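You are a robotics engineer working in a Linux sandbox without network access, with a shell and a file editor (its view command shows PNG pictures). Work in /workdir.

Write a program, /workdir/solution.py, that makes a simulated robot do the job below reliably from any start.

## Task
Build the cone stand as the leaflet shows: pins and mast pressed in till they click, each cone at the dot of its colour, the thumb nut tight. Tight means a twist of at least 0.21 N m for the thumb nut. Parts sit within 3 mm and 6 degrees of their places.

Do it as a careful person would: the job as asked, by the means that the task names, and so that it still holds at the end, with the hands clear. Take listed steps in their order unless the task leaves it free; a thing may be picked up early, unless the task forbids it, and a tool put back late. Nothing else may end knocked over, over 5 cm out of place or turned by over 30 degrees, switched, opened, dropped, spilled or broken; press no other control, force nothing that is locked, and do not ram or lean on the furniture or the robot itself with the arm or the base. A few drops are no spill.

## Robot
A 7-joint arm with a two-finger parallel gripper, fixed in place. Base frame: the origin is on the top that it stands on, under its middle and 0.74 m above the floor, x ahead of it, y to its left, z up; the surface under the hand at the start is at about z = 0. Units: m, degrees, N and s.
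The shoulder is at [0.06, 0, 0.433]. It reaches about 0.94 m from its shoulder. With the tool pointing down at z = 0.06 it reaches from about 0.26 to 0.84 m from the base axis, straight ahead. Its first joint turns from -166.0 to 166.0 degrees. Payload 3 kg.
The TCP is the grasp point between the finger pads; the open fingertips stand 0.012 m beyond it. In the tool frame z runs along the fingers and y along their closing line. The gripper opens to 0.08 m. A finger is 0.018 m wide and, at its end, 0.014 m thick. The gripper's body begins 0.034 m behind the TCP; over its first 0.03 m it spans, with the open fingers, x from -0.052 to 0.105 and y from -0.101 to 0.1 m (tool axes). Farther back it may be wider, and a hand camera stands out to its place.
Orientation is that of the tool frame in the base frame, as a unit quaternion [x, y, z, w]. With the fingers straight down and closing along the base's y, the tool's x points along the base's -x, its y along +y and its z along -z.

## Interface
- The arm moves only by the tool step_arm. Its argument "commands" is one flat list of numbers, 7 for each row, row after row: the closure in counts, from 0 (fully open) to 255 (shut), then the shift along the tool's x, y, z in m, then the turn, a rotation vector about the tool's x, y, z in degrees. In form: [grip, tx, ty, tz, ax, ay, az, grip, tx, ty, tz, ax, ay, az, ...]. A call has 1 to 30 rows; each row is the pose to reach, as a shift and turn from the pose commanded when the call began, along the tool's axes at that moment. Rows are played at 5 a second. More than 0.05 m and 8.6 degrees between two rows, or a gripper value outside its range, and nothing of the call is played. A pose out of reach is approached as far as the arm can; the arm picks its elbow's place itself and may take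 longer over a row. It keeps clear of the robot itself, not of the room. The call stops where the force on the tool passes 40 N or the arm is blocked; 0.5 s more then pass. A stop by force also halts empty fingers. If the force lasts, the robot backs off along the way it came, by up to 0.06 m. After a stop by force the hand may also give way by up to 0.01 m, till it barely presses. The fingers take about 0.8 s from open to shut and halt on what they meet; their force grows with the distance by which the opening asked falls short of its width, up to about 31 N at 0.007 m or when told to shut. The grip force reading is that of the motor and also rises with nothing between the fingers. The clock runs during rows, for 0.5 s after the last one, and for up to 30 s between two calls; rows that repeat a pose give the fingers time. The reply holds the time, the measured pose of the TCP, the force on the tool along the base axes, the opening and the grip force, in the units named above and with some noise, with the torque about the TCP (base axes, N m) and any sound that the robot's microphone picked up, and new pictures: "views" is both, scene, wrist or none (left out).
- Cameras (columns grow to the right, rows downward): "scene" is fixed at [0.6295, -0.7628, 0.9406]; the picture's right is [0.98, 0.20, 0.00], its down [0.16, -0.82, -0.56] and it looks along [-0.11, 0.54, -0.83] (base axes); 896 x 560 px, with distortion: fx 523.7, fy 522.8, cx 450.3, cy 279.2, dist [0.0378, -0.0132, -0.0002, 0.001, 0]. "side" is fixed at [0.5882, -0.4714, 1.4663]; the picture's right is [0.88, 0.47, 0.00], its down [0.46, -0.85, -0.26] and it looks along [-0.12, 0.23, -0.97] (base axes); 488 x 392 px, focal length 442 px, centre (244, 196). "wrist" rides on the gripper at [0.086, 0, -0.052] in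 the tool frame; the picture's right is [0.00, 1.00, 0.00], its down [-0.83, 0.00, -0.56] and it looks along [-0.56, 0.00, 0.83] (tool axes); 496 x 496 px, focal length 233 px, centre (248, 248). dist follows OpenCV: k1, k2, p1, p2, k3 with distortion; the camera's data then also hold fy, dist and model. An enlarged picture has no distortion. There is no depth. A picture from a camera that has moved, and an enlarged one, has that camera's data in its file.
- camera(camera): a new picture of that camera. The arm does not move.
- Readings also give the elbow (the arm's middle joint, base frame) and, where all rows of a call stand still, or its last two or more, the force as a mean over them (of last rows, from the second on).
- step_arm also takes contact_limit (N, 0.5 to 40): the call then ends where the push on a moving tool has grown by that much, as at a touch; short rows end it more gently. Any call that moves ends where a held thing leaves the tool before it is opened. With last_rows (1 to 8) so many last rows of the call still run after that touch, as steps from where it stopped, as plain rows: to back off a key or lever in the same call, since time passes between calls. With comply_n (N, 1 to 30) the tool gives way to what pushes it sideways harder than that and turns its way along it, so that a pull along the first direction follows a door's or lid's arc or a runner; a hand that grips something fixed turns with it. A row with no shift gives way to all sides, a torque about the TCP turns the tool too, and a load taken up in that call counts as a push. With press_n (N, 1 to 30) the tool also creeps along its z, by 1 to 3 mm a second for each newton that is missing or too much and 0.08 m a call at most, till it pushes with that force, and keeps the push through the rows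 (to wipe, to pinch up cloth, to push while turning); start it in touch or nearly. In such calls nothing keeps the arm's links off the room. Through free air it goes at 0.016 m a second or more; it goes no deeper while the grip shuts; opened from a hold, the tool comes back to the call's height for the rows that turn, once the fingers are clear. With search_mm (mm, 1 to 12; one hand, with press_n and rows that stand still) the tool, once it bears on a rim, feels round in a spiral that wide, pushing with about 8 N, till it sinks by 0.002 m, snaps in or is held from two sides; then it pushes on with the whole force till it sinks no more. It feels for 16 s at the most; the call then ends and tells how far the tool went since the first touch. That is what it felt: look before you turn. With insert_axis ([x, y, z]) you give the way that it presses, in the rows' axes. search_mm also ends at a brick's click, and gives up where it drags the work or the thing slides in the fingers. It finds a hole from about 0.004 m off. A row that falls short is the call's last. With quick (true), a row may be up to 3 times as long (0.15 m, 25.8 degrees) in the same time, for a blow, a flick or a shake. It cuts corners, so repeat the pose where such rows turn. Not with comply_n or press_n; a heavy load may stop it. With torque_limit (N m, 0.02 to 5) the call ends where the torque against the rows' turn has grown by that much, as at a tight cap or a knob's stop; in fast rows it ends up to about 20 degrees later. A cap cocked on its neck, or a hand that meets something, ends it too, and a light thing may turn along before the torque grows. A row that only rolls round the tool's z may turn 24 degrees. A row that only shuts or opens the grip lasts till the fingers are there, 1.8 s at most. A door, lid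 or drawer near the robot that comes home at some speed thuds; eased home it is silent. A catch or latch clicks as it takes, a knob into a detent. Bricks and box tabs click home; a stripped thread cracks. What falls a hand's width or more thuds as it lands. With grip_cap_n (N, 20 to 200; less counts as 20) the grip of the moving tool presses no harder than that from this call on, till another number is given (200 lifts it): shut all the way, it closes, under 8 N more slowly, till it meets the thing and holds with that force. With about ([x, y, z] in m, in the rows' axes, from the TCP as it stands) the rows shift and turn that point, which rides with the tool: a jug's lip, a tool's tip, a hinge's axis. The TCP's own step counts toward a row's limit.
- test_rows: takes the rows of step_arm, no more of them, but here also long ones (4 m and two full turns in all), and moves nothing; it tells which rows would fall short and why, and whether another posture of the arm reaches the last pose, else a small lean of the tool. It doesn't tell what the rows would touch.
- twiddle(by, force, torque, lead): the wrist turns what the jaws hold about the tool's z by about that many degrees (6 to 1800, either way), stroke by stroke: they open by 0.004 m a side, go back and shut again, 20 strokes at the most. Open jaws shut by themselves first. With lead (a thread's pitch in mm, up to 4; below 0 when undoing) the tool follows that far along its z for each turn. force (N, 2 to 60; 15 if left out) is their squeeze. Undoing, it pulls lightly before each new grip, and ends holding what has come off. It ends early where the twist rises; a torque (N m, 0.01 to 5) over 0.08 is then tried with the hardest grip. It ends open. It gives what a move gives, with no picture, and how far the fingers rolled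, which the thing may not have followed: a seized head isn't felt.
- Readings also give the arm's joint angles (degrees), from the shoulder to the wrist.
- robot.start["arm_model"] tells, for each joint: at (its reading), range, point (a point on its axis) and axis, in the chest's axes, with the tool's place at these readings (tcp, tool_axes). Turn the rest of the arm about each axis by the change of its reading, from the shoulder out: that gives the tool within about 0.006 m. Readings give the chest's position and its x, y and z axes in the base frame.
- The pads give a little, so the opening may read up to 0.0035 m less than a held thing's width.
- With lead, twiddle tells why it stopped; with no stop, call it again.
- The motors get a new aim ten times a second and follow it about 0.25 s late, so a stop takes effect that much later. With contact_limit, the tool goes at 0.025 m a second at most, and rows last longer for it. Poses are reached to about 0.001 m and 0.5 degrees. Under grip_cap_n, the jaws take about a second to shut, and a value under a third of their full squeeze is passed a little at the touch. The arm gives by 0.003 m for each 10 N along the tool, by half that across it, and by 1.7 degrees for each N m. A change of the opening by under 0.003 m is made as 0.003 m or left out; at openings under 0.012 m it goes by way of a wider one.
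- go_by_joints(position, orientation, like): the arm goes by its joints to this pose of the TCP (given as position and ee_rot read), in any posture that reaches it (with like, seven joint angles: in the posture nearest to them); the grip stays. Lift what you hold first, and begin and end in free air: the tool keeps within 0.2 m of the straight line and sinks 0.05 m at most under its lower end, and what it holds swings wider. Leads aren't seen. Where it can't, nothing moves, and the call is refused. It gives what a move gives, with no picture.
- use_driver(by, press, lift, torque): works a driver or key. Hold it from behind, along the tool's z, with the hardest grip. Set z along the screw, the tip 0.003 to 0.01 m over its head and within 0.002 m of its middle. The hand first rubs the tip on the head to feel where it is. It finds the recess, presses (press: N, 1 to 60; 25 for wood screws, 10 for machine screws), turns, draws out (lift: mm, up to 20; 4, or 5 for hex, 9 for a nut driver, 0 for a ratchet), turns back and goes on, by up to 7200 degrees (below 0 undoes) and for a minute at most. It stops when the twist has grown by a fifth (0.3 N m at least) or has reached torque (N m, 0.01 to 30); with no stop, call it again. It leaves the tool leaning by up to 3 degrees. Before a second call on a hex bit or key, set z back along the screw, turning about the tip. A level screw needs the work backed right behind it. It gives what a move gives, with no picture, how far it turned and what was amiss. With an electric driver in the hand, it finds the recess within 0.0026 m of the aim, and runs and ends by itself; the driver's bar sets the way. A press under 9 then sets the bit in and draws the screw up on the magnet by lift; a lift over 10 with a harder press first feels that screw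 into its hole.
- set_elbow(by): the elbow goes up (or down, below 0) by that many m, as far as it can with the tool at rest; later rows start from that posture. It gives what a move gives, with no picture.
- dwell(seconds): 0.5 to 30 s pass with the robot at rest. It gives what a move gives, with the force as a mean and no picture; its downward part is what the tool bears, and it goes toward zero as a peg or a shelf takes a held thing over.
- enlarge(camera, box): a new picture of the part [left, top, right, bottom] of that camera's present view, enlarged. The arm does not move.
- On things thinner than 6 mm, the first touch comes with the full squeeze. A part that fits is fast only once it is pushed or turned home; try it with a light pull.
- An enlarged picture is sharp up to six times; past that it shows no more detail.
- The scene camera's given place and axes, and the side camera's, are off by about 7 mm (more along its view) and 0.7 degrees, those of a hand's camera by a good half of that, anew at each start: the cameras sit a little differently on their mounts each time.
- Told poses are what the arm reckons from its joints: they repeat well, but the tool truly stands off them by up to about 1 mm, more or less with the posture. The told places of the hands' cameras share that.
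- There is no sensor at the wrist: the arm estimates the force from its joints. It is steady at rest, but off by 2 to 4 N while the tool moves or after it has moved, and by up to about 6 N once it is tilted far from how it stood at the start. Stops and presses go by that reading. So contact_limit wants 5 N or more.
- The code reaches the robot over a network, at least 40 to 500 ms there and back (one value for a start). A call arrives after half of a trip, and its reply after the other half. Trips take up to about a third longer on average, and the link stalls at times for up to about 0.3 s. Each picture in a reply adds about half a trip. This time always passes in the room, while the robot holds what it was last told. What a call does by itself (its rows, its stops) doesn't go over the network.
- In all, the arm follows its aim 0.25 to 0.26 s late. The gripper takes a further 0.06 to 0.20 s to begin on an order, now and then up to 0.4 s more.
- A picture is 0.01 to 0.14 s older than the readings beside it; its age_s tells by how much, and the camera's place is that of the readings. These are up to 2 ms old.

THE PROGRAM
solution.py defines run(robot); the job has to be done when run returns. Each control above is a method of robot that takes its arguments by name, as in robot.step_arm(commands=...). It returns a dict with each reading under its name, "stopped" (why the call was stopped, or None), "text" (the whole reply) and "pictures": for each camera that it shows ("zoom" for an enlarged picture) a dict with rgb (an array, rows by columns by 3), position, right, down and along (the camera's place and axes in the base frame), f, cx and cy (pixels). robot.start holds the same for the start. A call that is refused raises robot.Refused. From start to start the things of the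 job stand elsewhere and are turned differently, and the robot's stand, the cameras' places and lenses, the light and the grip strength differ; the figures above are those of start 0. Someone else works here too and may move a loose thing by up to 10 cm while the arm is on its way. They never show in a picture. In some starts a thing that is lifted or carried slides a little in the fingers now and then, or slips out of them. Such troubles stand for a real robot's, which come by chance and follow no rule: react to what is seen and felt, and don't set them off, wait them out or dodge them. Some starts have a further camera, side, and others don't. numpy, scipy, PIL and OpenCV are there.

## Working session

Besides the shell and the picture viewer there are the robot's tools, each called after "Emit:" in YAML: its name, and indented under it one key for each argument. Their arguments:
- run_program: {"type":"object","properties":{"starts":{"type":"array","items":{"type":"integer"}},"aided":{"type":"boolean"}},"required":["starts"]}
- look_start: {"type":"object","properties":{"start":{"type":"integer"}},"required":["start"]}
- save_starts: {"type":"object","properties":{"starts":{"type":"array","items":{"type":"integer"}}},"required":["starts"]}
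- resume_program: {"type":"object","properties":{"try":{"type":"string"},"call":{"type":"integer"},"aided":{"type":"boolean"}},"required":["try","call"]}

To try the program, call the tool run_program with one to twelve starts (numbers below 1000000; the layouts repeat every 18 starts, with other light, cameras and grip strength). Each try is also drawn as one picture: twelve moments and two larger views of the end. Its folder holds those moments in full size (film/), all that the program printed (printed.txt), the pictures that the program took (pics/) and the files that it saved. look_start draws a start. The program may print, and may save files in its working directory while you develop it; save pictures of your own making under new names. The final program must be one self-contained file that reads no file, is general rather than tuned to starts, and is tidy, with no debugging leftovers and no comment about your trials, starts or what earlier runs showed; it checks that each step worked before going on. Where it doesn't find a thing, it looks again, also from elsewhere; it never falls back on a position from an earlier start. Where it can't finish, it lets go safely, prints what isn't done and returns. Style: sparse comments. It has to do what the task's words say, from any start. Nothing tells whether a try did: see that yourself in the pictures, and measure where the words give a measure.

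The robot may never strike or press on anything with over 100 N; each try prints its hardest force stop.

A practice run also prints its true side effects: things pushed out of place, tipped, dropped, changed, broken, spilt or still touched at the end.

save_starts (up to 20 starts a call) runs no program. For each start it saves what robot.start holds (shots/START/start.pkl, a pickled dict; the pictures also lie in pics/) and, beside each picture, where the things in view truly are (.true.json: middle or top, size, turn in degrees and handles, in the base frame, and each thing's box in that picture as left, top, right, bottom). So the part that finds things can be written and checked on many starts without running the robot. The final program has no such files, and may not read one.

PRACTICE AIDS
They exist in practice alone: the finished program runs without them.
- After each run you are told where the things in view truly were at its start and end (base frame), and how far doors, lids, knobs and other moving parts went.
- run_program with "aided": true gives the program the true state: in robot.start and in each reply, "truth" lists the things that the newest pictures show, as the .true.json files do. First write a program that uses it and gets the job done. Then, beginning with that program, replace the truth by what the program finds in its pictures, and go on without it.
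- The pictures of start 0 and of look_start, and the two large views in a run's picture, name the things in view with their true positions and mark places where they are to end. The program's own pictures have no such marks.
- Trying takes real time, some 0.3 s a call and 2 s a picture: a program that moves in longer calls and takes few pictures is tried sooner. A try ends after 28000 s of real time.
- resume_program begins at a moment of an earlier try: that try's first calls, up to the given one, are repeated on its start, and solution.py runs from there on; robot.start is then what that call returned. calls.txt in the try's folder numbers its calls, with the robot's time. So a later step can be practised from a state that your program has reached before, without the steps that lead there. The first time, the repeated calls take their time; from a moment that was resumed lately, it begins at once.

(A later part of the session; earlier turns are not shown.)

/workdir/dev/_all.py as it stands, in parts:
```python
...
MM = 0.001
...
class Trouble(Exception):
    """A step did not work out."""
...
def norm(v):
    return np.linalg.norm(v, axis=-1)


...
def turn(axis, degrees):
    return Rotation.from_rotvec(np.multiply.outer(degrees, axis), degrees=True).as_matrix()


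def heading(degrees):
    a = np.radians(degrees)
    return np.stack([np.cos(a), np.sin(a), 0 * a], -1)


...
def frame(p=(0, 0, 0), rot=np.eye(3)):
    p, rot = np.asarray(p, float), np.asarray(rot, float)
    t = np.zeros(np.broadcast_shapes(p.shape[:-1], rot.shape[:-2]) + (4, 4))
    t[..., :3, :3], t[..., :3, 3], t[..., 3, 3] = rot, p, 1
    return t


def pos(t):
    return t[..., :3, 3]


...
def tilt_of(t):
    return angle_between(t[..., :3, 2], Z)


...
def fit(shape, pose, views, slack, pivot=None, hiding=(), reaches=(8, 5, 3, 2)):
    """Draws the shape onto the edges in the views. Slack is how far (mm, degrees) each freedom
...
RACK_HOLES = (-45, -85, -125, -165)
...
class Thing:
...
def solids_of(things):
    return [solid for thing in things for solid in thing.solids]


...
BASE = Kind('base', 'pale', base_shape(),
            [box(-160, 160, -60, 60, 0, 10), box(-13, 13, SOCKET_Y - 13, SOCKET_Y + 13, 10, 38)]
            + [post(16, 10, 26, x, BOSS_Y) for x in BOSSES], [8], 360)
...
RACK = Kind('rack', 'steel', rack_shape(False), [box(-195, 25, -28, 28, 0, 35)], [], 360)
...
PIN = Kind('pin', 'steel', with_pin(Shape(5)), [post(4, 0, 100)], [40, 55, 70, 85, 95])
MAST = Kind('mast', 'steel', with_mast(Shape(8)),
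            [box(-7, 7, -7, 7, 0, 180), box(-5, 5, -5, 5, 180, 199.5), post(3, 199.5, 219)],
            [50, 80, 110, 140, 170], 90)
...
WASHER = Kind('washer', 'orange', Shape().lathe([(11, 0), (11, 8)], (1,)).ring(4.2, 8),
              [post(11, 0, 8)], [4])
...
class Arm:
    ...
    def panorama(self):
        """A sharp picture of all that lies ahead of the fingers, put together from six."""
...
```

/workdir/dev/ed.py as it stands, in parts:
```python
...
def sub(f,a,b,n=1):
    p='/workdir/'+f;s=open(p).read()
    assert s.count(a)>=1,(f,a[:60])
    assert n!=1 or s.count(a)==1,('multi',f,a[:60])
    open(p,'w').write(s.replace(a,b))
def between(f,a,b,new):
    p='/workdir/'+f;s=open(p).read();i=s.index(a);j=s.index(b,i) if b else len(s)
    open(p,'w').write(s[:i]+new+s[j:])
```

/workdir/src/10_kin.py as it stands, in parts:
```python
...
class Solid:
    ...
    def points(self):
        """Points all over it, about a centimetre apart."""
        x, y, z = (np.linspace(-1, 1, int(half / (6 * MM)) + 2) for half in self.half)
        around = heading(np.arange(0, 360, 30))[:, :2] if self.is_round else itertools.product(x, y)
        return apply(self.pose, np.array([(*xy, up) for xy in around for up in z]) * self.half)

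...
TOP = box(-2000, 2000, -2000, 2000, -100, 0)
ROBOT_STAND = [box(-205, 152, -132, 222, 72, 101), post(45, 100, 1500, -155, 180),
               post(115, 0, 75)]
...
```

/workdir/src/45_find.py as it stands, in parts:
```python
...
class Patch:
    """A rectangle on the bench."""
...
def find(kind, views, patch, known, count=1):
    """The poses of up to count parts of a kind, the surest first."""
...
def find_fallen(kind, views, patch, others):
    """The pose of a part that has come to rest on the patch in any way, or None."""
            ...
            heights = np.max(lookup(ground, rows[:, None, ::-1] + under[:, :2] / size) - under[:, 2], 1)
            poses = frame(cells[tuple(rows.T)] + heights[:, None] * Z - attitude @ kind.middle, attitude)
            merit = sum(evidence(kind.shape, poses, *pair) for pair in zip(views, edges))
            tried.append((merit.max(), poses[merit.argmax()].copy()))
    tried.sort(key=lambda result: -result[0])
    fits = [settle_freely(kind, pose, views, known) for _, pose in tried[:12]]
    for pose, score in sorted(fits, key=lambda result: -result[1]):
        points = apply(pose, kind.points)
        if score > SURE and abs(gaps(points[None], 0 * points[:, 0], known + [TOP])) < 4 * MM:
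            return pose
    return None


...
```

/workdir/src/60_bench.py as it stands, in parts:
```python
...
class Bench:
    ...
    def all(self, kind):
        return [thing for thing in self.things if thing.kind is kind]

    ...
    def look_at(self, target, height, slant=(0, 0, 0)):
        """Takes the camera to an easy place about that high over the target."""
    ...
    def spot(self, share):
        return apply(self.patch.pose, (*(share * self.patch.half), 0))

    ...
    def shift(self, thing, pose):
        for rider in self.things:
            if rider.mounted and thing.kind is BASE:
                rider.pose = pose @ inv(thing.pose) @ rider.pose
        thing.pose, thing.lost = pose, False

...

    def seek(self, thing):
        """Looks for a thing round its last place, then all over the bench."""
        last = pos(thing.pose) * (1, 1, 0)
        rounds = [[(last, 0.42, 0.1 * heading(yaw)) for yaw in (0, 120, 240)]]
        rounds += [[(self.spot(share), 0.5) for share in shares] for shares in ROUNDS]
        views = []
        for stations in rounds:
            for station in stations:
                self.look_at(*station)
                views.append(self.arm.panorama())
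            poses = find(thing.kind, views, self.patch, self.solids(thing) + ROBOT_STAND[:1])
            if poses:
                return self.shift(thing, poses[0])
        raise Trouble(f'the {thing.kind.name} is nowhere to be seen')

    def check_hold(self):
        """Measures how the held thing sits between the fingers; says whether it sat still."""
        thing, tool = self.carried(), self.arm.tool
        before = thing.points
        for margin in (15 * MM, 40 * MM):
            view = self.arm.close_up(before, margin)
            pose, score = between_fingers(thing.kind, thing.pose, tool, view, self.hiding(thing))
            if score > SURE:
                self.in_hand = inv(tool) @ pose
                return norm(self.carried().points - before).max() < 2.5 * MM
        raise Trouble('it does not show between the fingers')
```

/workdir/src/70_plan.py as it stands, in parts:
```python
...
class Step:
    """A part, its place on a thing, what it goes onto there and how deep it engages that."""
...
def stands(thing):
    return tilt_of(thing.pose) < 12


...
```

```bash
cd /workdir && cat src/70_plan.py src/80_job.py
```

```text
# ---------------------------------------------------------------- choosing grips

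# A part's width where it is taken, the height that the fingertips stay above, and a cost.
GRIPS = {PIN: [(8, 66, 0), (8, 76, 0.7)], MAST: [(10, 181, 0), (14, 145, 3)],
         SEAT: [(30, 5, 0), (56, -10, 3)], GUIDE: [(24, 2, 0)], WASHER: [(22, 1.2, 0)],
         NUT: [(27.5, 4, 0)], **{cone: [(46, 72, 0), (46, 80, 1), (48, 50, 3)] for cone in CONES}}
LEAN_COSTS = {SEAT: 0.3, MAST: 2, WASHER: 2, NUT: 2}
PLAY = 16 * MM


class Step:
    """A part, its place on a thing, what it goes onto there and how deep it engages that."""

    def __init__(self, thing, base, place, onto, depth):
        self.thing, self.base, self.onto, self.depth = thing, base, onto, depth * MM
        self.place = frame(MM * np.array(place))

    @property
    def goal(self):
        return self.base.pose @ self.place


class Hold:
    """The tool's pose in a part's frame, and the part's width between the fingers."""

    def __init__(self, cost, pose, width):
        self.cost, self.pose, self.width = cost, pose, width


class Stance:
    """A pose of the tool, the straight way out of it, and the posture at the end of that way."""

    def __init__(self, cost, tool, way, joints):
        self.cost, self.tool, self.way, self.joints = cost, tool, way, joints


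def by_cost(options):
    return sorted(options, key=lambda option: option.cost)


def stands(thing):
    return tilt_of(thing.pose) < 12


def holds(thing):
    kind, found = thing.kind, []
    if stands(thing):
        leans, sides = (0, 8, 16, 24, 32, 42, 52), (90, 270) if kind is GUIDE else (0,)
    else:
        leans, sides = (45, 55, 65, 78, 90, 102), azimuth(rot(thing.pose)[2]) + np.array([0, 180])
    leans = np.union1d(leans, np.negative(leans))
    for (width, floor, cost), lean, side in itertools.product(GRIPS[kind], leans, sides):
        pose = frame(MM * (floor + abs(heading(lean)) @ (12, 9, 0)) * Z,
                     turn(Z, side) @ DOWN @ turn(Y, lean))
        tips = apply(thing.pose @ pose, MM * np.array([(-9, 0, 12), (9, 0, 12)]))
        near = thing.points[norm((thing.points - tips.mean(0))[:, :2]) < 0.04]
        lift = max(near[:, 2].min() + MM - tips[:, 2].min(), 0)
        if not (stands(thing) and lift > MM):
            found.append(Hold(cost + LEAN_COSTS.get(kind, 1) * min(lean ** 2, 45 * abs(lean)) / 400,
                              shifted(pose, lift * rot(thing.pose)[2]), width * MM))
    return by_cost(found)


def crowding(gap):
    return np.where(gap > 2.5 * MM, 25 * MM / np.maximum(gap, MM), np.inf)


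def stances(tools, ways, opening, load, others, supports):
    """The usable ones of the poses, the easiest first. The fingers and the load may come
    near the supports."""
    ways = np.broadcast_to(ways, pos(tools).shape)

    def usable(joints, tools, ways):
        cost, (gap, palm_gap) = awkwardness(joints), np.ones((2, len(tools)))
        for share in (0, 0.1, 0.25, 0.45, 0.7, 1):
            live = np.isfinite(cost + crowding(gap) + crowding(palm_gap))
            if not live.any():
                return []
            q = joints[live] = follow(joints[live], shifted(tools[live], share * ways[live]))
            gap[live] = np.minimum(gap[live], clearance(q, others, opening, load))
            palm_gap[live] = np.minimum(palm_gap[live], clearance(q, supports, None))
        cost = np.maximum(cost, awkwardness(joints)) + crowding(gap) + 0.3 * crowding(palm_gap)
        return [Stance(*row) for row in zip(cost, tools, ways, joints) if np.isfinite(row[0])]

    free = np.isfinite(crowding(hand_clearance(tools, others, opening, load))
                       + crowding(hand_clearance(tools, supports, None)))
    if not free.any():
        return []
    tools, ways = tools[free], ways[free]
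    found = usable(easy_posture(tools)[0], tools, ways)
    if all(stance.cost > 8 for stance in found):
        joints = postures(tools[:, None], LAST_JOINTS)
        which = np.nonzero(awkwardness(joints) < 14)
        which = tuple(index[::len(index) // 600 + 1] for index in which)
        found += usable(joints[which], tools[which[0]], ways[which[0]])
    return by_cost(found)


def spins(period):
    return frame(rot=turn(Z, np.arange(0, 360, period or 7.5)))


def pick_stances(bench, thing, hold):
    kind = thing.kind
    tools = thing.pose @ spins(kind.period if stands(thing) else 360) @ hold.pose
    around = bench.solids(thing)
    beds = [solid for solid in around if solid.distance(thing.points).min() < 4 * MM]
    back = unit(-rot(tools)[:, :, 2] * (1, 1, 0))
    ways = np.vstack([0.075 * Z + 0 * back, 0.055 * Z + (0 if beds else 0.05) * back])
    tools = np.vstack([tools, tools])
    found = stances(tools, ways, hold.width + PLAY, apply(inv(hold.pose), kind.points),
                    [solid for solid in around if solid not in beds], [TOP] + thing.solids + beds)
    fingers = finger_balls(hold.width + PLAY)
    return [stance for stance in found if gaps(*placed_balls(stance.tool[None], fingers), beds) > 0]


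def short_of(step, hold):
    """How far above its place a part is let go: a seat slides the last bit down its pin,
    because the palm would meet the pin's end."""
    heights = np.arange(0, step.depth - 0.015, 2 * MM)
    if step.thing.kind is not SEAT or not step.onto:
        return 0
    palms = placed_balls(shifted(step.goal @ hold.pose, heights[:, None] * Z), PALM_BALLS)
    return heights[np.argmax(gaps(*palms, solids_of(step.onto)) > 4 * MM)]


def put_stances(bench, step, hold):
    kind, fall = step.thing.kind, short_of(step, hold)
    if kind is NUT and step.onto and tilt_of(hold.pose) < 176:
        return []
    return stances(shifted(step.goal, fall * Z) @ spins(kind.period) @ hold.pose,
                   (step.depth - fall + 0.04) * Z, hold.width + PLAY,
                   apply(inv(hold.pose), kind.points), bench.solids(step.thing, *step.onto),
                   [TOP] + solids_of(step.onto))


def lay_bys(bench, thing):
    """Steps that stand a part somewhere else, from where it can be taken anew."""
    rack, = bench.all(RACK)
    if thing.kind in (PIN, MAST):
        holes = RACK_HOLES if thing.kind is PIN else [0]
        return [Step(thing, rack, (x, 0, 5), [rack], 30) for x in holes]
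    spots = Patch(bench.patch.pose, bench.patch.half - 0.1).cells(0.05).reshape(-1, 3)
    room = np.min([solid.distance(spots) for solid in bench.solids(thing)], 0)
    merit = np.minimum(room, thing.kind.radius + 0.08) - 0.2 * abs(norm(spots) - 0.55)
    return [Step(thing, Thing(thing.kind, upright(*spot, yaw_of(thing.pose))), (0, 0, 0), [], 0)
            for spot in spots[np.argsort(-merit)[:12:4]]]


def plan(bench, step):
    """The best hold and stance in which to pick a part up for that step, if there is one."""
    options = []
    for hold in holds(step.thing):
        if hold.cost > min([np.inf] + [option[0] for option in options]):
            break
        picks = pick_stances(bench, step.thing, hold)
        for put in picks and put_stances(bench, step, hold)[:1]:
            cost = hold.cost + put.cost + 60 * short_of(step, hold)
            options += [(cost + pick.cost, hold, pick) for pick in picks[:5:2]]
    for _, hold, pick in sorted(options, key=lambda option: option[0])[:12]:
        if bench.way(bench.arm.joints, pick.joints):
            return hold, pick
    return None


def is_reachable(bench, thing):
    return any(pick_stances(bench, thing, hold) for hold in holds(thing))


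def barred(bench, steps):
    """The parts that would be out of reach by the time of their step."""
    poses, found = [step.thing.pose for step in steps], []
    for step in steps:
        if not is_reachable(bench, step.thing):
            found.append(step.thing)
        step.thing.pose = step.goal
    for step, pose in zip(steps, poses):
        step.thing.pose = pose
    return found


# ---------------------------------------------------------------- the job

FOOT, SHOULDER_Z = 10, 190
TIGHT = 0.33
# How far short of its place a part may stop before it is pressed or screwed home.
LEEWAY = {PIN: 9 * MM, MAST: 9 * MM, NUT: 9.5 * MM}
# Where a part that does not go in is tried next, in mm along and across the pads.
HOPS = [(0, 0), (2, 0), (-2, 0), (0, 1.5), (0, -1.5), (4, 0), (-4, 0)]


def leaflet_steps(bench, dots):
    base, mast, guide, washer, nut = (bench.all(k)[0] for k in (BASE, MAST, GUIDE, WASHER, NUT))
    cones = [bench.all(CONES[THREADS.index(colour)])[0] for colour in dots]
    posts = list(zip(BOSSES, bench.all(PIN)[::-1], bench.all(SEAT), cones))
    return (
        [Step(pin, base, (x, BOSS_Y, FOOT), [base], 16) for x, pin, _, _ in posts]
        + [Step(seat, base, (x, BOSS_Y, 26), [pin, base], 84) for x, pin, seat, _ in posts]
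        + [Step(cone, base, (x, BOSS_Y, 30), [pin, seat, base], 80) for x, pin, seat, cone in posts]
        + [Step(mast, base, (0, SOCKET_Y, FOOT), [base], 28),
           Step(guide, base, (0, SOCKET_Y, SHOULDER_Z), [mast], 39),
           Step(washer, base, (0, SOCKET_Y, SHOULDER_Z + 20), [mast, guide], 19),
           Step(nut, base, (0, SOCKET_Y, SHOULDER_Z + 28), [mast, guide, washer], 11)])


class Builder:
    def __init__(self, robot):
        self.arm = Arm(robot)
        self.bench = Bench(self.arm)
        self.way_out = None

    def bring_within_reach(self, thing):
        """Moves a part to a free spot, and before it the cones that stand in the way."""
        bench = self.bench
        cones = [cone for cone in bench.things if cone.kind in CONES and cone is not thing]
        for cone in sorted(cones, key=lambda cone: norm(pos(cone.pose) - 0.9 * pos(thing.pose))):
            if not is_reachable(bench, thing) and is_reachable(bench, cone):
                self.carry_out(lay_bys(bench, cone)[0])
        if thing.kind not in (PIN, MAST) and is_reachable(bench, thing):
            self.carry_out(lay_bys(bench, thing)[0])

    def carry_out(self, step):
        bench, thing = self.bench, step.thing
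        self.arm.sounds = ''
        for _ in range(9):
            try:
                if self.is_engaged(step):
                    home = self.retake(step)
                else:
                    self.fetch(step)
                    home = self.put(step)
                if thing.kind in (PIN, MAST):
                    self.press(home)
                if thing.kind is NUT:
                    self.tighten(home)
                self.let_go()
                self.inspect(step)
                thing.mounted = step.base.kind is BASE
                return
            except Trouble as trouble:
                print(f'{thing.kind.name}: {trouble}')
                self.recover()
        raise Trouble(f'the {thing.kind.name} could not be fitted')

    def recover(self):
        arm, bench = self.arm, self.bench
        arm.call('dwell', seconds=1)
        if bench.held and arm.opening < 3 * MM:
            bench.carried().lost, bench.held = True, None
            arm.grip(OPEN / 2)
        self.withdraw()

    def withdraw(self):
        goal, self.way_out = self.way_out, None
        return goal is not None and self.arm.line(goal, step=0.012)

    def let_go(self):
        arm, bench = self.arm, self.bench
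        if bench.held:
            bench.carried()
            bench.held = None
            arm.grip(arm.opening + PLAY)
        self.withdraw()

    def hold(self):
        return Hold(0, inv(self.bench.in_hand), self.arm.opening)

    def height(self, home):
        return (pos(self.arm.tool) - pos(home))[2]

    def is_engaged(self, step):
        thing, offset = step.thing, pos(step.thing.pose) - pos(step.goal)
        return (thing is not self.bench.held and not thing.lost and stands(thing)
                and norm(offset[:2]) < 4 * MM and offset[2] < step.depth - 2 * MM)

    def fetch(self, step):
        """Gets the part into a hold in which it can be fitted."""
        bench, thing = self.bench, step.thing
        for _ in range(3):
            if not bench.held:
                if thing.lost:
                    bench.seek(thing)
                bench.look_at(thing.points.mean(0) * (1, 1, 0), 0.4)
                bench.glance()
                plans = (plan(bench, other) for other in [step] + lay_bys(bench, thing))
                choice = next(filter(None, plans), None)
                if not choice:
                    raise Trouble('no grip fits')
                self.take(thing, *choice)
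                stopped = self.withdraw()
                if stopped:
                    raise Trouble(f'lifting it was stopped: {stopped}')
            bench.check_hold()
            if put_stances(bench, step, self.hold()):
                return
            self.lay_by()
        raise Trouble('no hold suits its place')

    def lay_by(self):
        for step in lay_bys(self.bench, self.bench.held):
            if put_stances(self.bench, step, self.hold()):
                self.put(step)
                return self.let_go()
        raise Trouble('there is no room to put it down')

    def take(self, thing, hold, stance):
        arm, bench = self.arm, self.bench
        relative = inv(thing.pose) @ stance.tool
        bench.travel(stance.joints)
        arm.asked = hold.width + PLAY
        for span, share in ((8, 0.6), (4, 0)):
            if not bench.refit(thing, span):
                thing.lost = True
                raise Trouble('it is no longer where it was')
            self.way_out = shifted(thing.pose @ relative, stance.way)
            goal = shifted(thing.pose @ relative, share * stance.way)
            stopped = arm.line(goal) if share else arm.line(goal, step=5 * MM, contact_limit=12)
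            if stopped:
                raise Trouble(f'the hand did not get to it: {stopped}')
        arm.grip(0)
        if abs(arm.opening - hold.width) > 5 * MM:
            arm.grip(hold.width + PLAY)
            raise Trouble('the fingers missed it')
        bench.held, bench.in_hand = thing, inv(arm.tool) @ thing.pose
        bench.in_hand[1, 3] -= apply(bench.in_hand, pos(hold.pose))[1]

    def retake(self, step):
        """Takes hold of a part that has stopped short of its place."""
        choice = plan(self.bench, step)
        if not choice:
            raise Trouble('it cannot be reached where it sits')
        self.take(step.thing, *choice)
        home = shifted(self.arm.aim, (pos(step.goal) - pos(step.thing.pose)) * Z)
        return self.lower(step, home)

    def put(self, step):
        """Carries the held part to its place; returns the tool's pose with the part home."""
        arm, bench = self.arm, self.bench
        for _ in range(4):
            usable = put_stances(bench, step, self.hold())[:12:2]
            stance = next((one for one in usable if bench.way(arm.joints, one.joints)), None)
            if not stance:
                raise Trouble('there is no way to its place')
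            spin = frame(rot=rot(inv(step.goal) @ stance.tool @ bench.in_hand))
            bench.travel(stance.joints)
            if step.base.kind is BASE and not bench.refit(step.base, 8, pos(step.goal) * (1, 1, 0) + 0.03 * Z):
                bench.seek(step.base)
            elif bench.check_hold():
                home = step.goal @ spin @ inv(bench.in_hand)
                self.way_out = shifted(home, (step.depth + 0.04) * Z)
                arm.line(shifted(home, (step.depth + 4 * MM) * Z), step=0.01, rest=2)
                miss = (pos(bench.carried().pose) - pos(step.goal)) * (1, 1, 0)
                return self.lower(step, shifted(home, -0.7 * miss * (0.7 * MM < norm(miss) < 4 * MM)))
        raise Trouble('it does not stay still')

    def lower(self, step, home):
        """Lowers the held part till it is in, trying next to the place where it catches."""
        arm, fall = self.arm, short_of(step, self.hold())
        across = unit(rot(home)[:, 1] * (1, 1, 0))
        level = self.height(home)
        for hop in HOPS:
            goal = shifted(home, MM * (hop[0] * np.cross(across, Z) + hop[1] * across))
            arm.line(shifted(arm.aim, (level - self.height(home)) * Z), shifted(goal, level * Z))
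            for _ in range(3):
                before = self.height(home)
                arm.line(shifted(goal, (fall or -2 * MM) * Z), step=3 * MM, contact_limit=10)
                if arm.opening < 3 * MM:
                    raise Trouble('it has left the fingers')
                if self.height(home) < fall + LEEWAY.get(step.thing.kind, 2 * MM):
                    return goal
                if self.height(home) > min(before, step.depth) - MM:
                    break
                goal = shifted(goal, (pos(arm.tool) - pos(goal)) * (1, 1, 0))
            level = self.height(home) + 4 * MM
        raise Trouble('it does not go down')

    def press(self, home):
        arm = self.arm
        for _ in range(20):
            enough = 16 if 'snap' in arm.sounds else 31
            if (arm.force[2] > enough or self.height(home) < -4 * MM
                    or arm.move_by(-1.5 * MM * Z, step=MM)):
                break
        arm.line(shifted(home, self.height(home) * Z))

    def tighten(self, home):
        arm, opening = self.arm, self.arm.opening + PLAY
        self.bench.carried()
        self.bench.held = None
        for _ in range(7):
            stopped = arm.call('twiddle', by=600, force=15, torque=TIGHT, lead=1.0)
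            is_down = self.height(home) < 2 * MM
            arm.aim, arm.asked = arm.tool, opening
            arm.line(shifted(home, max(self.height(home), 0) * Z))
            if is_down and ('torque asked' in (stopped or '') or self.resists_turning()):
                return
        raise Trouble('it does not get tight')

    def resists_turning(self):
        arm, rest, opening = self.arm, self.arm.aim, self.arm.asked
        arm.grip(0)
        rolls = rest @ frame(rot=turn(Z, np.arange(2.5, 21, 2.5)))
        stopped = arm.play(rolls, torque_limit=TIGHT)
        arm.grip(opening)
        arm.line(rest)
        return 'torque' in (stopped or '')

    def locate(self, step, view):
        """Looks for a part at its place or higher up on the way in; says whether it is there."""
        thing, hiding = step.thing, self.bench.hiding(step.thing)
        shape, slack = thing.kind.shape, (0.7, 0.7, 1.5, 0.7, 0.7, 2)
        pose, score = fit(shape, step.goal, [view], slack, hiding=hiding)
        if score < 0.75:
            higher = [search(shape, shifted(step.goal, up * Z), [view],
                             {0: (3, 1), 1: (3, 1), 2: (8, 1)}, hiding=hiding)
                      for up in np.arange(6 * MM, step.depth + 6 * MM, 15 * MM)]
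            fits = [fit(shape, guess, [view], slack, hiding=hiding) for guess in higher]
            pose, score = max([(pose, score + 0.06)] + fits, key=lambda result: result[1])
        if score > SURE:
            thing.pose = pose
        return score > SURE

    def is_home(self, step):
        off = inv(step.goal) @ step.thing.pose
        turned = abs(yaw_of(off)) * (step.thing.kind is GUIDE)
        return norm(pos(off)) < 2.5 * MM and max(tilt_of(off), turned) < 5

    def inspect(self, step):
        """Makes sure that a part sits in its place, looking from elsewhere if need be."""
        arm, bench, thing = self.arm, self.bench, step.thing
        span = np.vstack([thing.points, apply(step.goal, thing.kind.points)])
        seen = self.locate(step, arm.close_up(span))
        for side in (-90, 90):
            if not (seen and self.is_home(step)):
                bench.look_at(span.mean(0), 0.28, 0.15 * heading(yaw_of(step.goal) + side))
                bench.refit(step.base)
                seen |= self.locate(step, arm.close_up(span))
        thing.lost = not seen
        if not (seen and self.is_home(step)):
            raise Trouble('it is not in its place')
        if thing.kind in (PIN, MAST) and 'snap' not in arm.sounds:
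            raise Trouble('it did not click')

    def finish(self):
        """Puts down what the hand still holds and takes the hand clear."""
        arm, bench = self.arm, self.bench
        if bench.held:
            try:
                self.lay_by()
            except Trouble:
                self.way_out = arm.aim
                arm.move_by(-pos(arm.aim) * Z, step=5 * MM, contact_limit=8)
                self.let_go()
        for base in bench.all(BASE):
            bench.look_at(pos(base.pose) + 0.1 * Z, 0.4, 0.2 * heading(yaw_of(base.pose) - 90))


def run(robot):
    builder = Builder(robot)
    bench, steps = builder.bench, []
    try:
        steps = leaflet_steps(bench, bench.dot_colours(bench.refine_camera(bench.survey())))
        for thing in barred(bench, steps):
            builder.bring_within_reach(thing)
        for step in steps:
            builder.carry_out(step)
    except Trouble as trouble:
        left = ', '.join(step.thing.kind.name for step in steps if not step.thing.mounted)
        print(f'Not finished: {trouble}. Still to be fitted: {left or "all parts"}.')
    try:
        builder.finish()
    except Trouble as trouble:
        print(f'The hand stays where it is: {trouble}.')
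```

```bash
cd /workdir && cat dev/x_log.py dev/x_drop.py dev/l.sh dev/lib.py dev/t_drop.py dev/t_plan.py; ls runs
```

```text
import pickle,os,time,traceback,resource
np.set_printoptions(precision=2,suppress=True,linewidth=200)
_L=open('log.txt','w');_N=[0,0];_A=[None];os.makedirs('fits',exist_ok=True);_T0=time.time()
def log(*a): print(f'{_N[1]:4d}',*a,file=_L,flush=True)
log('CWD',os.getcwd())
def tw(t): return np.concatenate([pos(t)/MM,rotvec(rot(t))])
class _Spy:
    def __init__(s,r): s.r=r;s.start=r.start;s.Refused=r.Refused
    def __getattr__(s,n):
        f=getattr(s.r,n)
        def g(**k):
            try: r=f(**k)
            except s.Refused as e: log('REFUSED',n,e,np.round(k.get('like',0)),_A[0].joints);raise
            _N[1]+=1;o={a:b for a,b in k.items() if a not in('commands','position','orientation','like','camera','box','insert_axis')}
            extra={a:b for a,b in r.items() if a not in s.start and not a.startswith(('joints allow','stopped in')) and a not in('mean force','stopped','text','pictures','truth')}
            if 'position' in r and (o or r['stopped'] or extra or norm(r['wrist_force'])>8): log('   ',n,o,np.array(r['position'])/MM,'F',np.array(r.get('mean force',r['wrist_force'])),'op',round(r['opening']/MM,1),(r['stopped'] or '').replace('the force on the tool changed by as much as was asked','TOUCH').split('; the commanded')[0],extra or '')
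            open('texts.txt','a').write(f'#{_N[1]} {n} {o}\n{r.get("text","")[:900]}\n')
            return r
        return g
_ai=Arm.__init__
def _init(s,r): _ai(s,_Spy(r));_A[0]=s
Arm.__init__=_init
def _pack(v): return {**v.__dict__,'rgb':cv2.imencode('.png',v.rgb)[1],'hand':cv2.imencode('.png',v.hand.astype(np.uint8))[1],'tool':_A[0].tool,'opening':_A[0].opening}
def _keep(what,kind,v,guess,p,sc,hiding,pv):
    _N[0]+=1;im=v.rgb.copy();pts,_=showing(kind.shape,p,v,hiding)
    for u in v.project(apply(p,pts)): cv2.circle(im,tuple(int(round(c*16)) for c in u),12,(0,255,0),-1,cv2.LINE_AA,4)
    cv2.imwrite(f'fits/{_N[0]:03d}.jpg',im[...,::-1])
    pickle.dump((_pack(v),[kind.name],guess,p,[(h.pose,h.half,h.is_round) for h in hiding]),open(f'fits/{_N[0]:03d}.pkl','wb'))
    log('  fit',_N[0],what,kind.name,f'{sc:.2f} n{len(pts)}',tw(inv(pv)@p@inv(guess)@pv).round(1))
_settle=settle
def settle(kind,pose,views,hiding,*a,**k):
    p,sc=_settle(kind,pose,views,hiding,*a,**k)
    if views[0].size[0]<600: _keep('refit',kind,views[-1],pose,p,sc,hiding,frame(pos(pose)))
    return p,sc
_bf=between_fingers
def between_fingers(kind,pose,tool,view,hiding):
    p,sc=_bf(kind,pose,tool,view,hiding);_keep('hand',kind,view,pose,p,sc,hiding,tool)
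    if norm(pos(p)-pos(pose))>.0025: log('SLID',kind.name,tw(inv(tool)@p@inv(pose)@tool).round(1))
    return p,sc
_loc=Builder.locate
def _locate(s,st,v):
    r=_loc(s,st,v);t=st.thing;h=s.bench.hiding(t)
    _keep(f'home{int(r)}',t.kind,v,st.goal,t.pose,fit(t.kind.shape,t.pose,[v],[0]*6,None,h,(2,))[1],h,frame(pos(st.goal)));return r
Builder.locate=_locate
def _wrap(c,n,f):
    o=getattr(c,n)
    def g(s,*a,**k):
        log(n.upper(),f(s,*a));return o(s,*a,**k)
    setattr(c,n,g)
def _clock(s): return f"sim {s.arm.reply['clock']:.0f} real {time.time()-_T0:.0f} cpu {time.process_time():.0f} rss {resource.getrusage(resource.RUSAGE_SELF).ru_maxrss//1024}"
def _state(b,tag): pickle.dump(dict(things=[(t.kind.name,t.pose,t.mounted,t.lost) for t in b.things],patch=(b.patch.pose,b.patch.half),wall=(b.fixed[0].pose,b.fixed[0].half),corr=b.arm.correction,gain=b.arm.gain,joints=b.arm.joints,tag=tag),open(f'fits/s{_N[1]:04d}.pkl','wb'));return ''
_wrap(Builder,'carry_out',lambda s,st:f'{st.thing.kind.name} {_clock(s)}'+_state(s.bench,s.bench.things.index(st.thing)))
_wrap(Builder,'finish',_clock)
_wrap(Builder,'lay_by',lambda s:'')
_wrap(Builder,'take',lambda s,t,h,st:f'{t.kind.name} {pos(t.pose)/MM} lean {180-tilt_of(st.tool):.0f} cost {st.cost:.1f}')
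_wrap(Bench,'seek',lambda s,t,*a:f'{t.kind.name} {pos(t.pose)/MM}'+_state(s,s.things.index(t)))
_wrap(Bench,'dot_colours',lambda s,*a:tw(s.arm.correction))
_pr=print
def print(*a,**k):
    if 'file' in k: return _pr(*a,**k)
    log('PRINT',*a);_pr(_N[1],str(a[0])[:90])
_pan=Arm.panorama
def _pano(s):
    v=_pan(s);pickle.dump(_pack(v),open(f'fits/p{_N[1]:04d}.pkl','wb'));return v
Arm.panorama=_pano

_run=run
def run(robot):
    B=Builder(robot);arm,bench=B.arm,B.bench
    steps=leaflet_steps(bench,bench.dot_colours(bench.refine_camera(bench.survey())))
    rng=np.random.default_rng(int(abs(pos(arm.tool)[0])*1e5))
    for i in (0,4,8,1,5,9,12,13,14,15,2,6,10):
        st=steps[i];th=st.thing
        try:
            B.fetch(st)
            d=unit((pos(st.goal)-pos(arm.aim))*(1,1,0));far=rng.uniform(0,.12)
            for f in (far,0):
                tools=shifted(arm.aim,np.linspace(0,f+.04,8)[:,None]*d)
                if bench.room(follow(np.tile(arm.joints,(8,1)),tools,8)).min()>.005: break
            else: d=Z*.3
            arm.move_by(f*d);bench.carried();bench.held=None;th.lost=True;arm.asked=OPEN
            arm.move_by(.04*d,step=rng.uniform(.006,.014));arm.call('dwell',seconds=2)
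            last=th.points.mean(0)*(1,1,0);V=[];TR=[]
            for yaw in (0,120,240):
                bench.look_at(last,.38,.16*heading(yaw));V.append(_pack(_pan(arm)));TR+=robot.camera(camera='wrist').get('truth',{'things':[]}) if 0 else [robot.camera(camera='wrist').get('truth')]
            pickle.dump(dict(views=V,truth=TR,name=th.kind.name,last=th.pose,things=[(t.kind.name,t.pose) for t in bench.things if not t.lost]),open(f'drop{i:02d}.pkl','wb'))
            log('DROPPED',th.kind.name,_clock(B))
        except Trouble as e:
            print(th.kind.name+str(e));B.recover()
            if bench.held: B.let_go();th.lost=True
#!/bin/bash
# usage: l.sh run from to
awk -v a=$2 -v b=$3 '$1>=a&&$1<=b' /workdir/runs/$1/log.txt | sed "s/  */ /g; s/step_arm //; s/'contact_limit'/cl/; s/\[ /[/g" | cut -c1-${4:-140}
import os
os.environ["OMP_NUM_THREADS"]=os.environ["OPENBLAS_NUM_THREADS"]="1"
import glob,sys,json,pickle,time,os
sys.path.insert(0,'/workdir/dev')
exec(compile(''.join(open(f).read() for f in sorted(glob.glob('/workdir/src/*.py'))),'/workdir/dev/_all.py','exec'))
open('/workdir/dev/_all.py','w').write(''.join(open(f).read() for f in sorted(glob.glob('/workdir/src/*.py'))))
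np.set_printoptions(precision=4,suppress=True,linewidth=170)
from lay import truth
from mont import mont
def start(s): return pickle.load(open(f'/workdir/shots/{s}/start.pkl','rb'))
def save(name,ims,cols,w,h=None,labels=None): cv2.imwrite(f'/workdir/v/{name}.png',mont([np.ascontiguousarray(i[...,::-1]) if i.ndim==3 else i for i in ims],cols,w,h,labels))
SHOTS=sorted(int(s) for s in os.listdir('/workdir/shots'))
def unpack(d):
    v=View.__new__(View);v.__dict__.update(d)
    if 'hand' not in d: v.hand=v.covered([] if v.tool is None else [s.moved(v.tool) for s in hand_outline(v.opening)])
    if v.rgb.ndim<3: v.rgb=cv2.imdecode(v.rgb,1);v.hand=cv2.imdecode(v.hand,0)>0
    return v
def views(run): return [unpack(d) for d in pickle.load(open(f'/workdir/runs/{run}/views.pkl','rb'))]
def draw(view,shape,pose,im=None,col=(0,255,0),hiding=(),scale=1):
    im=cv2.resize(view.rgb,None,fx=scale,fy=scale,interpolation=cv2.INTER_CUBIC) if im is None else im
    p,t=showing(shape,pose,view,hiding)
    for u in (view.project(apply(pose,p))+.5)*scale-.5: cv2.circle(im,tuple(int(round(c*16)) for c in u),14,col,-1,cv2.LINE_AA,4)
    return im
SURVEYS={int(r.split('start')[1]):r for r in sorted(os.listdir('/workdir/runs')) if r[:3] in('005','007','008')}
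def survey(s):
    V=views(SURVEYS[s]);P=V[1::2]
    g=np.median([v.balance() for v in P],0)
    for v in P: v.gain=g;v.kept={}
    return P
import re,ast
def texts(run):
    out={}
    for blk in open(f'/workdir/runs/{run}/texts.txt').read().split('\n#'):
        L=blk.lstrip('#').split('\n');d={'call':L[0].split()[1],'args':L[0]}
        for l in L[1:]:
            k,_,v=l.partition(': ')
            try: d[k]=np.array(ast.literal_eval(v))
            except Exception: d[k]=v
        out[int(L[0].split()[0])]=d
    return out
exec(open('/workdir/dev/lib.py').read())
KK={k.name:k for k in [BASE,LEAFLET,RACK,PIN,MAST,SEAT,GUIDE,WASHER,NUT]+CONES}
_sf=settle_freely;SC=[]
def settle_freely(*a):
    r=_sf(*a);SC.append(r[1]);return r
def one(f):
    t=time.time();d=pickle.load(open(f,'rb'));V=[unpack(x) for x in d['views']];k=KK[d['name']];O=[Thing(KK[n],p) for n,p in d['things']];SC.clear()
    p=find_fallen(k,V,Patch(frame(pos(d['last'])*(1,1,0)),(.2,.2)),O);v=V[0]
    c=v.project(apply(p,k.points.mean(0)) if p is not None else pos(d['last'])*(1,1,0));im=v.rgb.copy()
    if p is not None: draw(v,k.shape,p,im)
    return f"{f[-13:-4]} {k.name} {None if p is None else (apply(p,k.points.mean(0)).round(3),round(tilt_of(p)))} {np.round(sorted(SC)[::-1][:3],2)} {time.time()-t:.0f}s",cv2.getRectSubPix(im,(400,350),tuple(map(float,c)))
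if __name__=='__main__':
    from multiprocessing import Pool
    cv2.setNumThreads(1);ims=[]
    with Pool(2) as p:
        for o,im in p.imap(one,sorted(glob.glob('/workdir/runs/'+sys.argv[1]),key=lambda f:f[-6:])): print(o,flush=True);ims.append(im)
    save('a',ims,6,320,280)
exec(open('/workdir/dev/lib.py').read())
KINDS={k.name:k for k,_ in KIT}
class FakeArm: opening=.05;joints=np.array([0,-10,0,125,0,65,0.])
def make(pose,half,wall,T):
    b=Bench(FakeArm());b.patch=Patch(pose,half);b.fixed=[Solid(*wall)]
    b.things=[Thing(KINDS[n],p) for n,p in T];rack,=b.all(FULL_RACK);rack.kind=RACK
    b.things+=[Thing(k,rack.pose@frame((x*MM,0,5*MM))) for k,x in [(MAST,0)]+[(PIN,x) for x in RACK_HOLES]]
    b.arm.jump=lambda q:setattr(b.arm,'joints',q);b.arm.play=lambda *a:0;b.arm.aim=0
    return b
def layout(s): return make(*pickle.load(open(f'/workdir/dev/found_{s}.pkl','rb')))
def do(b,st):
    th=st.thing;out=''
    for _ in range(3):
        try: b.look_at(th.points.mean(0)*(1,1,0),.4)
        except Trouble as e: out+='LOOK!'
        ch=next(filter(None,(plan(b,o) for o in [st]+lay_bys(b,th))),None)
        if not ch: return out+f'NONE!{np.round(pos(th.pose),2)}'
        hold,pick=ch;b.arm.joints=pick.joints;b.held=th;b.in_hand=inv(hold.pose);b.arm.opening=hold.width
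        tg=next(o for o in [st]+lay_bys(b,th) if put_stances(b,o,hold))
        put=next((p for p in put_stances(b,tg,hold)[:12:2] if b.way(pick.joints,p.joints)),None);b.held=None;b.arm.opening+=PLAY
        if not put: return out+'NOWAY!'
        b.arm.joints=put.joints;th.pose=tg.goal
        if tg is not st or pick.cost+put.cost>9: out+=f"{'' if tg is st else 'relay'}{180-tilt_of(hold.pose):.0f}:{pick.cost:.0f}+{put.cost:.0f} "
        if tg is st: return out
    return out+'LOOP!'
def job(b):
    out='';B=Builder.__new__(Builder);B.bench=b;L=[];B.carry_out=lambda st:L.append('early '+st.thing.kind.name[:4]+do(b,st))
    for t in barred(b,leaflet_steps(b,THREADS)): B.bring_within_reach(t)
    out=' '.join(L)+' '
    for st in leaflet_steps(b,THREADS):
        r=do(b,st);st.thing.pose=st.goal
        if r: out+=f'{st.thing.kind.name[:4]}:{r} '
    return out
def one(s):
    t0=time.time();return f'{s:2d} '+job(layout(s))+f'{time.time()-t0:.0f}s'
if __name__=='__main__':
    from multiprocessing import Pool
    with Pool(2) as p:
        for o in p.imap(one,[int(a) for a in sys.argv[1:]] or range(18)): print(o,flush=True)
def why(b,q,th):
    c,r=arm_balls(q[None]);hc,hr=placed_balls(link_frames(q[None])[7],PALM_BALLS);o=[]
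    for n,S in [(t.kind.name,t.solids) for t in b.things if t is not th]+[('stand',ROBOT_STAND),('trunk',ROBOT_TRUNK),('wall',b.fixed),('top',[TOP])]:
        d=np.min([s.distance(c[0]) for s in S],0)-r-8*MM
        o+=[(round(float(d.min()/MM)),f'arm{d.argmin()}',n)]*(n!='trunk')+[(round(float(gaps(hc,hr,S)[0]/MM)),'hand',n)]
    return sorted(o)[:3]
001_start0
004_start0
005_start0
005_start13
006_start0
007_start1
007_start10
007_start12
007_start15
007_start2
007_start3
007_start4
007_start5
007_start6
007_start7
007_start8
007_start9
008_start11
008_start14
008_start16
008_start17
009_start14
010_start14
011_start14
012_start22
012_start26
012_start28
012_start29
012_start32
012_start33
012_start34
012_start35
013_start900000
013_start900010
013_start900016
```

```bash
cd /workdir && cat dev/ed.py && python - <<'E'
import sys;sys.path.insert(0,'dev');from ed import *
between('src/60_bench.py','    def seek(self, thing):','    def check_hold(self):','''    def seek(self, thing):
        """Looks for a thing round its last place, then all over the bench."""
        last = thing.points.mean(0) * (1, 1, 0)
        tiles = [self.spot(share) for share in itertools.product((-0.7, -0.25, 0.25, 0.7), (-0.5, 0.5))]
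        for middle in [last] + sorted(tiles, key=lambda tile: norm(tile - last)):
            views = []
            for yaw in (0, 120, 240):
                self.look_at(middle, 0.38, 0.16 * heading(yaw))
                views.append(self.arm.panorama())
            pose = self.pick_out(thing, views, Patch(frame(middle), (0.2, 0.2)))
            if pose is not None:
                return self.shift(thing, pose)
        raise Trouble(f'the {thing.kind.name} is nowhere to be seen')

    def pick_out(self, thing, views, patch):
        kind = thing.kind
        others = [other for other in self.things if other not in (thing, self.held)
                  and not other.lost and not (other.mounted and kind is BASE)]
        known = solids_of(others) + ROBOT_STAND[:1]
        if kind is BASE:
            return next(iter(find(kind, views, patch, known)), None)
        for hole in self.free_holes(thing):
            if fit(kind.shape, hole, views, (1, 1, 0, 0.5, 0.5, 1), hiding=known)[1] > 0.6:
                return hole
        return find_fallen(kind, views, patch, others)

    def free_holes(self, thing):
        """The places in the rack that would take this part."""
        rack, = self.all(RACK)
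        holes = [rack.pose @ frame((x * MM, 0, 5 * MM))
                 for x in {PIN: RACK_HOLES, MAST: [0]}.get(thing.kind, [])]
        taken = [pos(other.pose) for other in self.all(thing.kind) if other is not thing]
        return [hole for hole in holes if all(norm(pos(hole) - place) > 0.02 for place in taken)]

''')
sub('src/70_plan.py','''        holes = RACK_HOLES if thing.kind is PIN else [0]
        return [Step(thing, rack, (x, 0, 5), [rack], 30) for x in holes]
''','''        return [Step(thing, Thing(RACK, hole), (0, 0, 0), bench.all(RACK), 30)
                for hole in bench.free_holes(thing)]
''')
sub('src/70_plan.py','''    rack, = bench.all(RACK)
    if thing.kind in (PIN, MAST):''','''    if thing.kind in (PIN, MAST):''')
sub('src/70_plan.py','return tilt_of(thing.pose) < 12','return tilt_of(thing.pose) < 40')
sub('src/70_plan.py','fingers), beds) > 0]','fingers), beds + [TOP]) > 0]')
sub('src/80_job.py','not thing.lost and stands(thing)\n','not thing.lost and tilt_of(thing.pose) < 12\n')
sub('src/45_find.py','''known + [TOP])) < 4 * MM:
            return pose
    return None
''','''known + [TOP])) < 7 * MM:
            return end_over_end(kind, pose) if kind in (PIN, WASHER) and tilt_of(pose) > 90 else pose
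    return None


def end_over_end(kind, pose):
    return pose @ frame(kind.height * Z, turn(X, 180))
''')
sub('src/80_job.py','''                if not choice:
                    raise Trouble('no grip fits')
''','''                if not choice:
                    if thing.kind is PIN and not stands(thing):
                        thing.pose = end_over_end(PIN, thing.pose)
                    raise Trouble('no grip fits')
''')
E
grep -n "def check_hold" src/60_bench.py; dev/build.sh dev/x_log.py
```

```text
import sys
def sub(f,a,b,n=1):
    p='/workdir/'+f;s=open(p).read()
    assert s.count(a)>=1,(f,a[:60])
    assert n!=1 or s.count(a)==1,('multi',f,a[:60])
    open(p,'w').write(s.replace(a,b))
def between(f,a,b,new):
    p='/workdir/'+f;s=open(p).read();i=s.index(a);j=s.index(b,i) if b else len(s)
    open(p,'w').write(s[:i]+new+s[j:])
202:    def check_hold(self):
1975 solution.py
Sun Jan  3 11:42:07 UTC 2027
```

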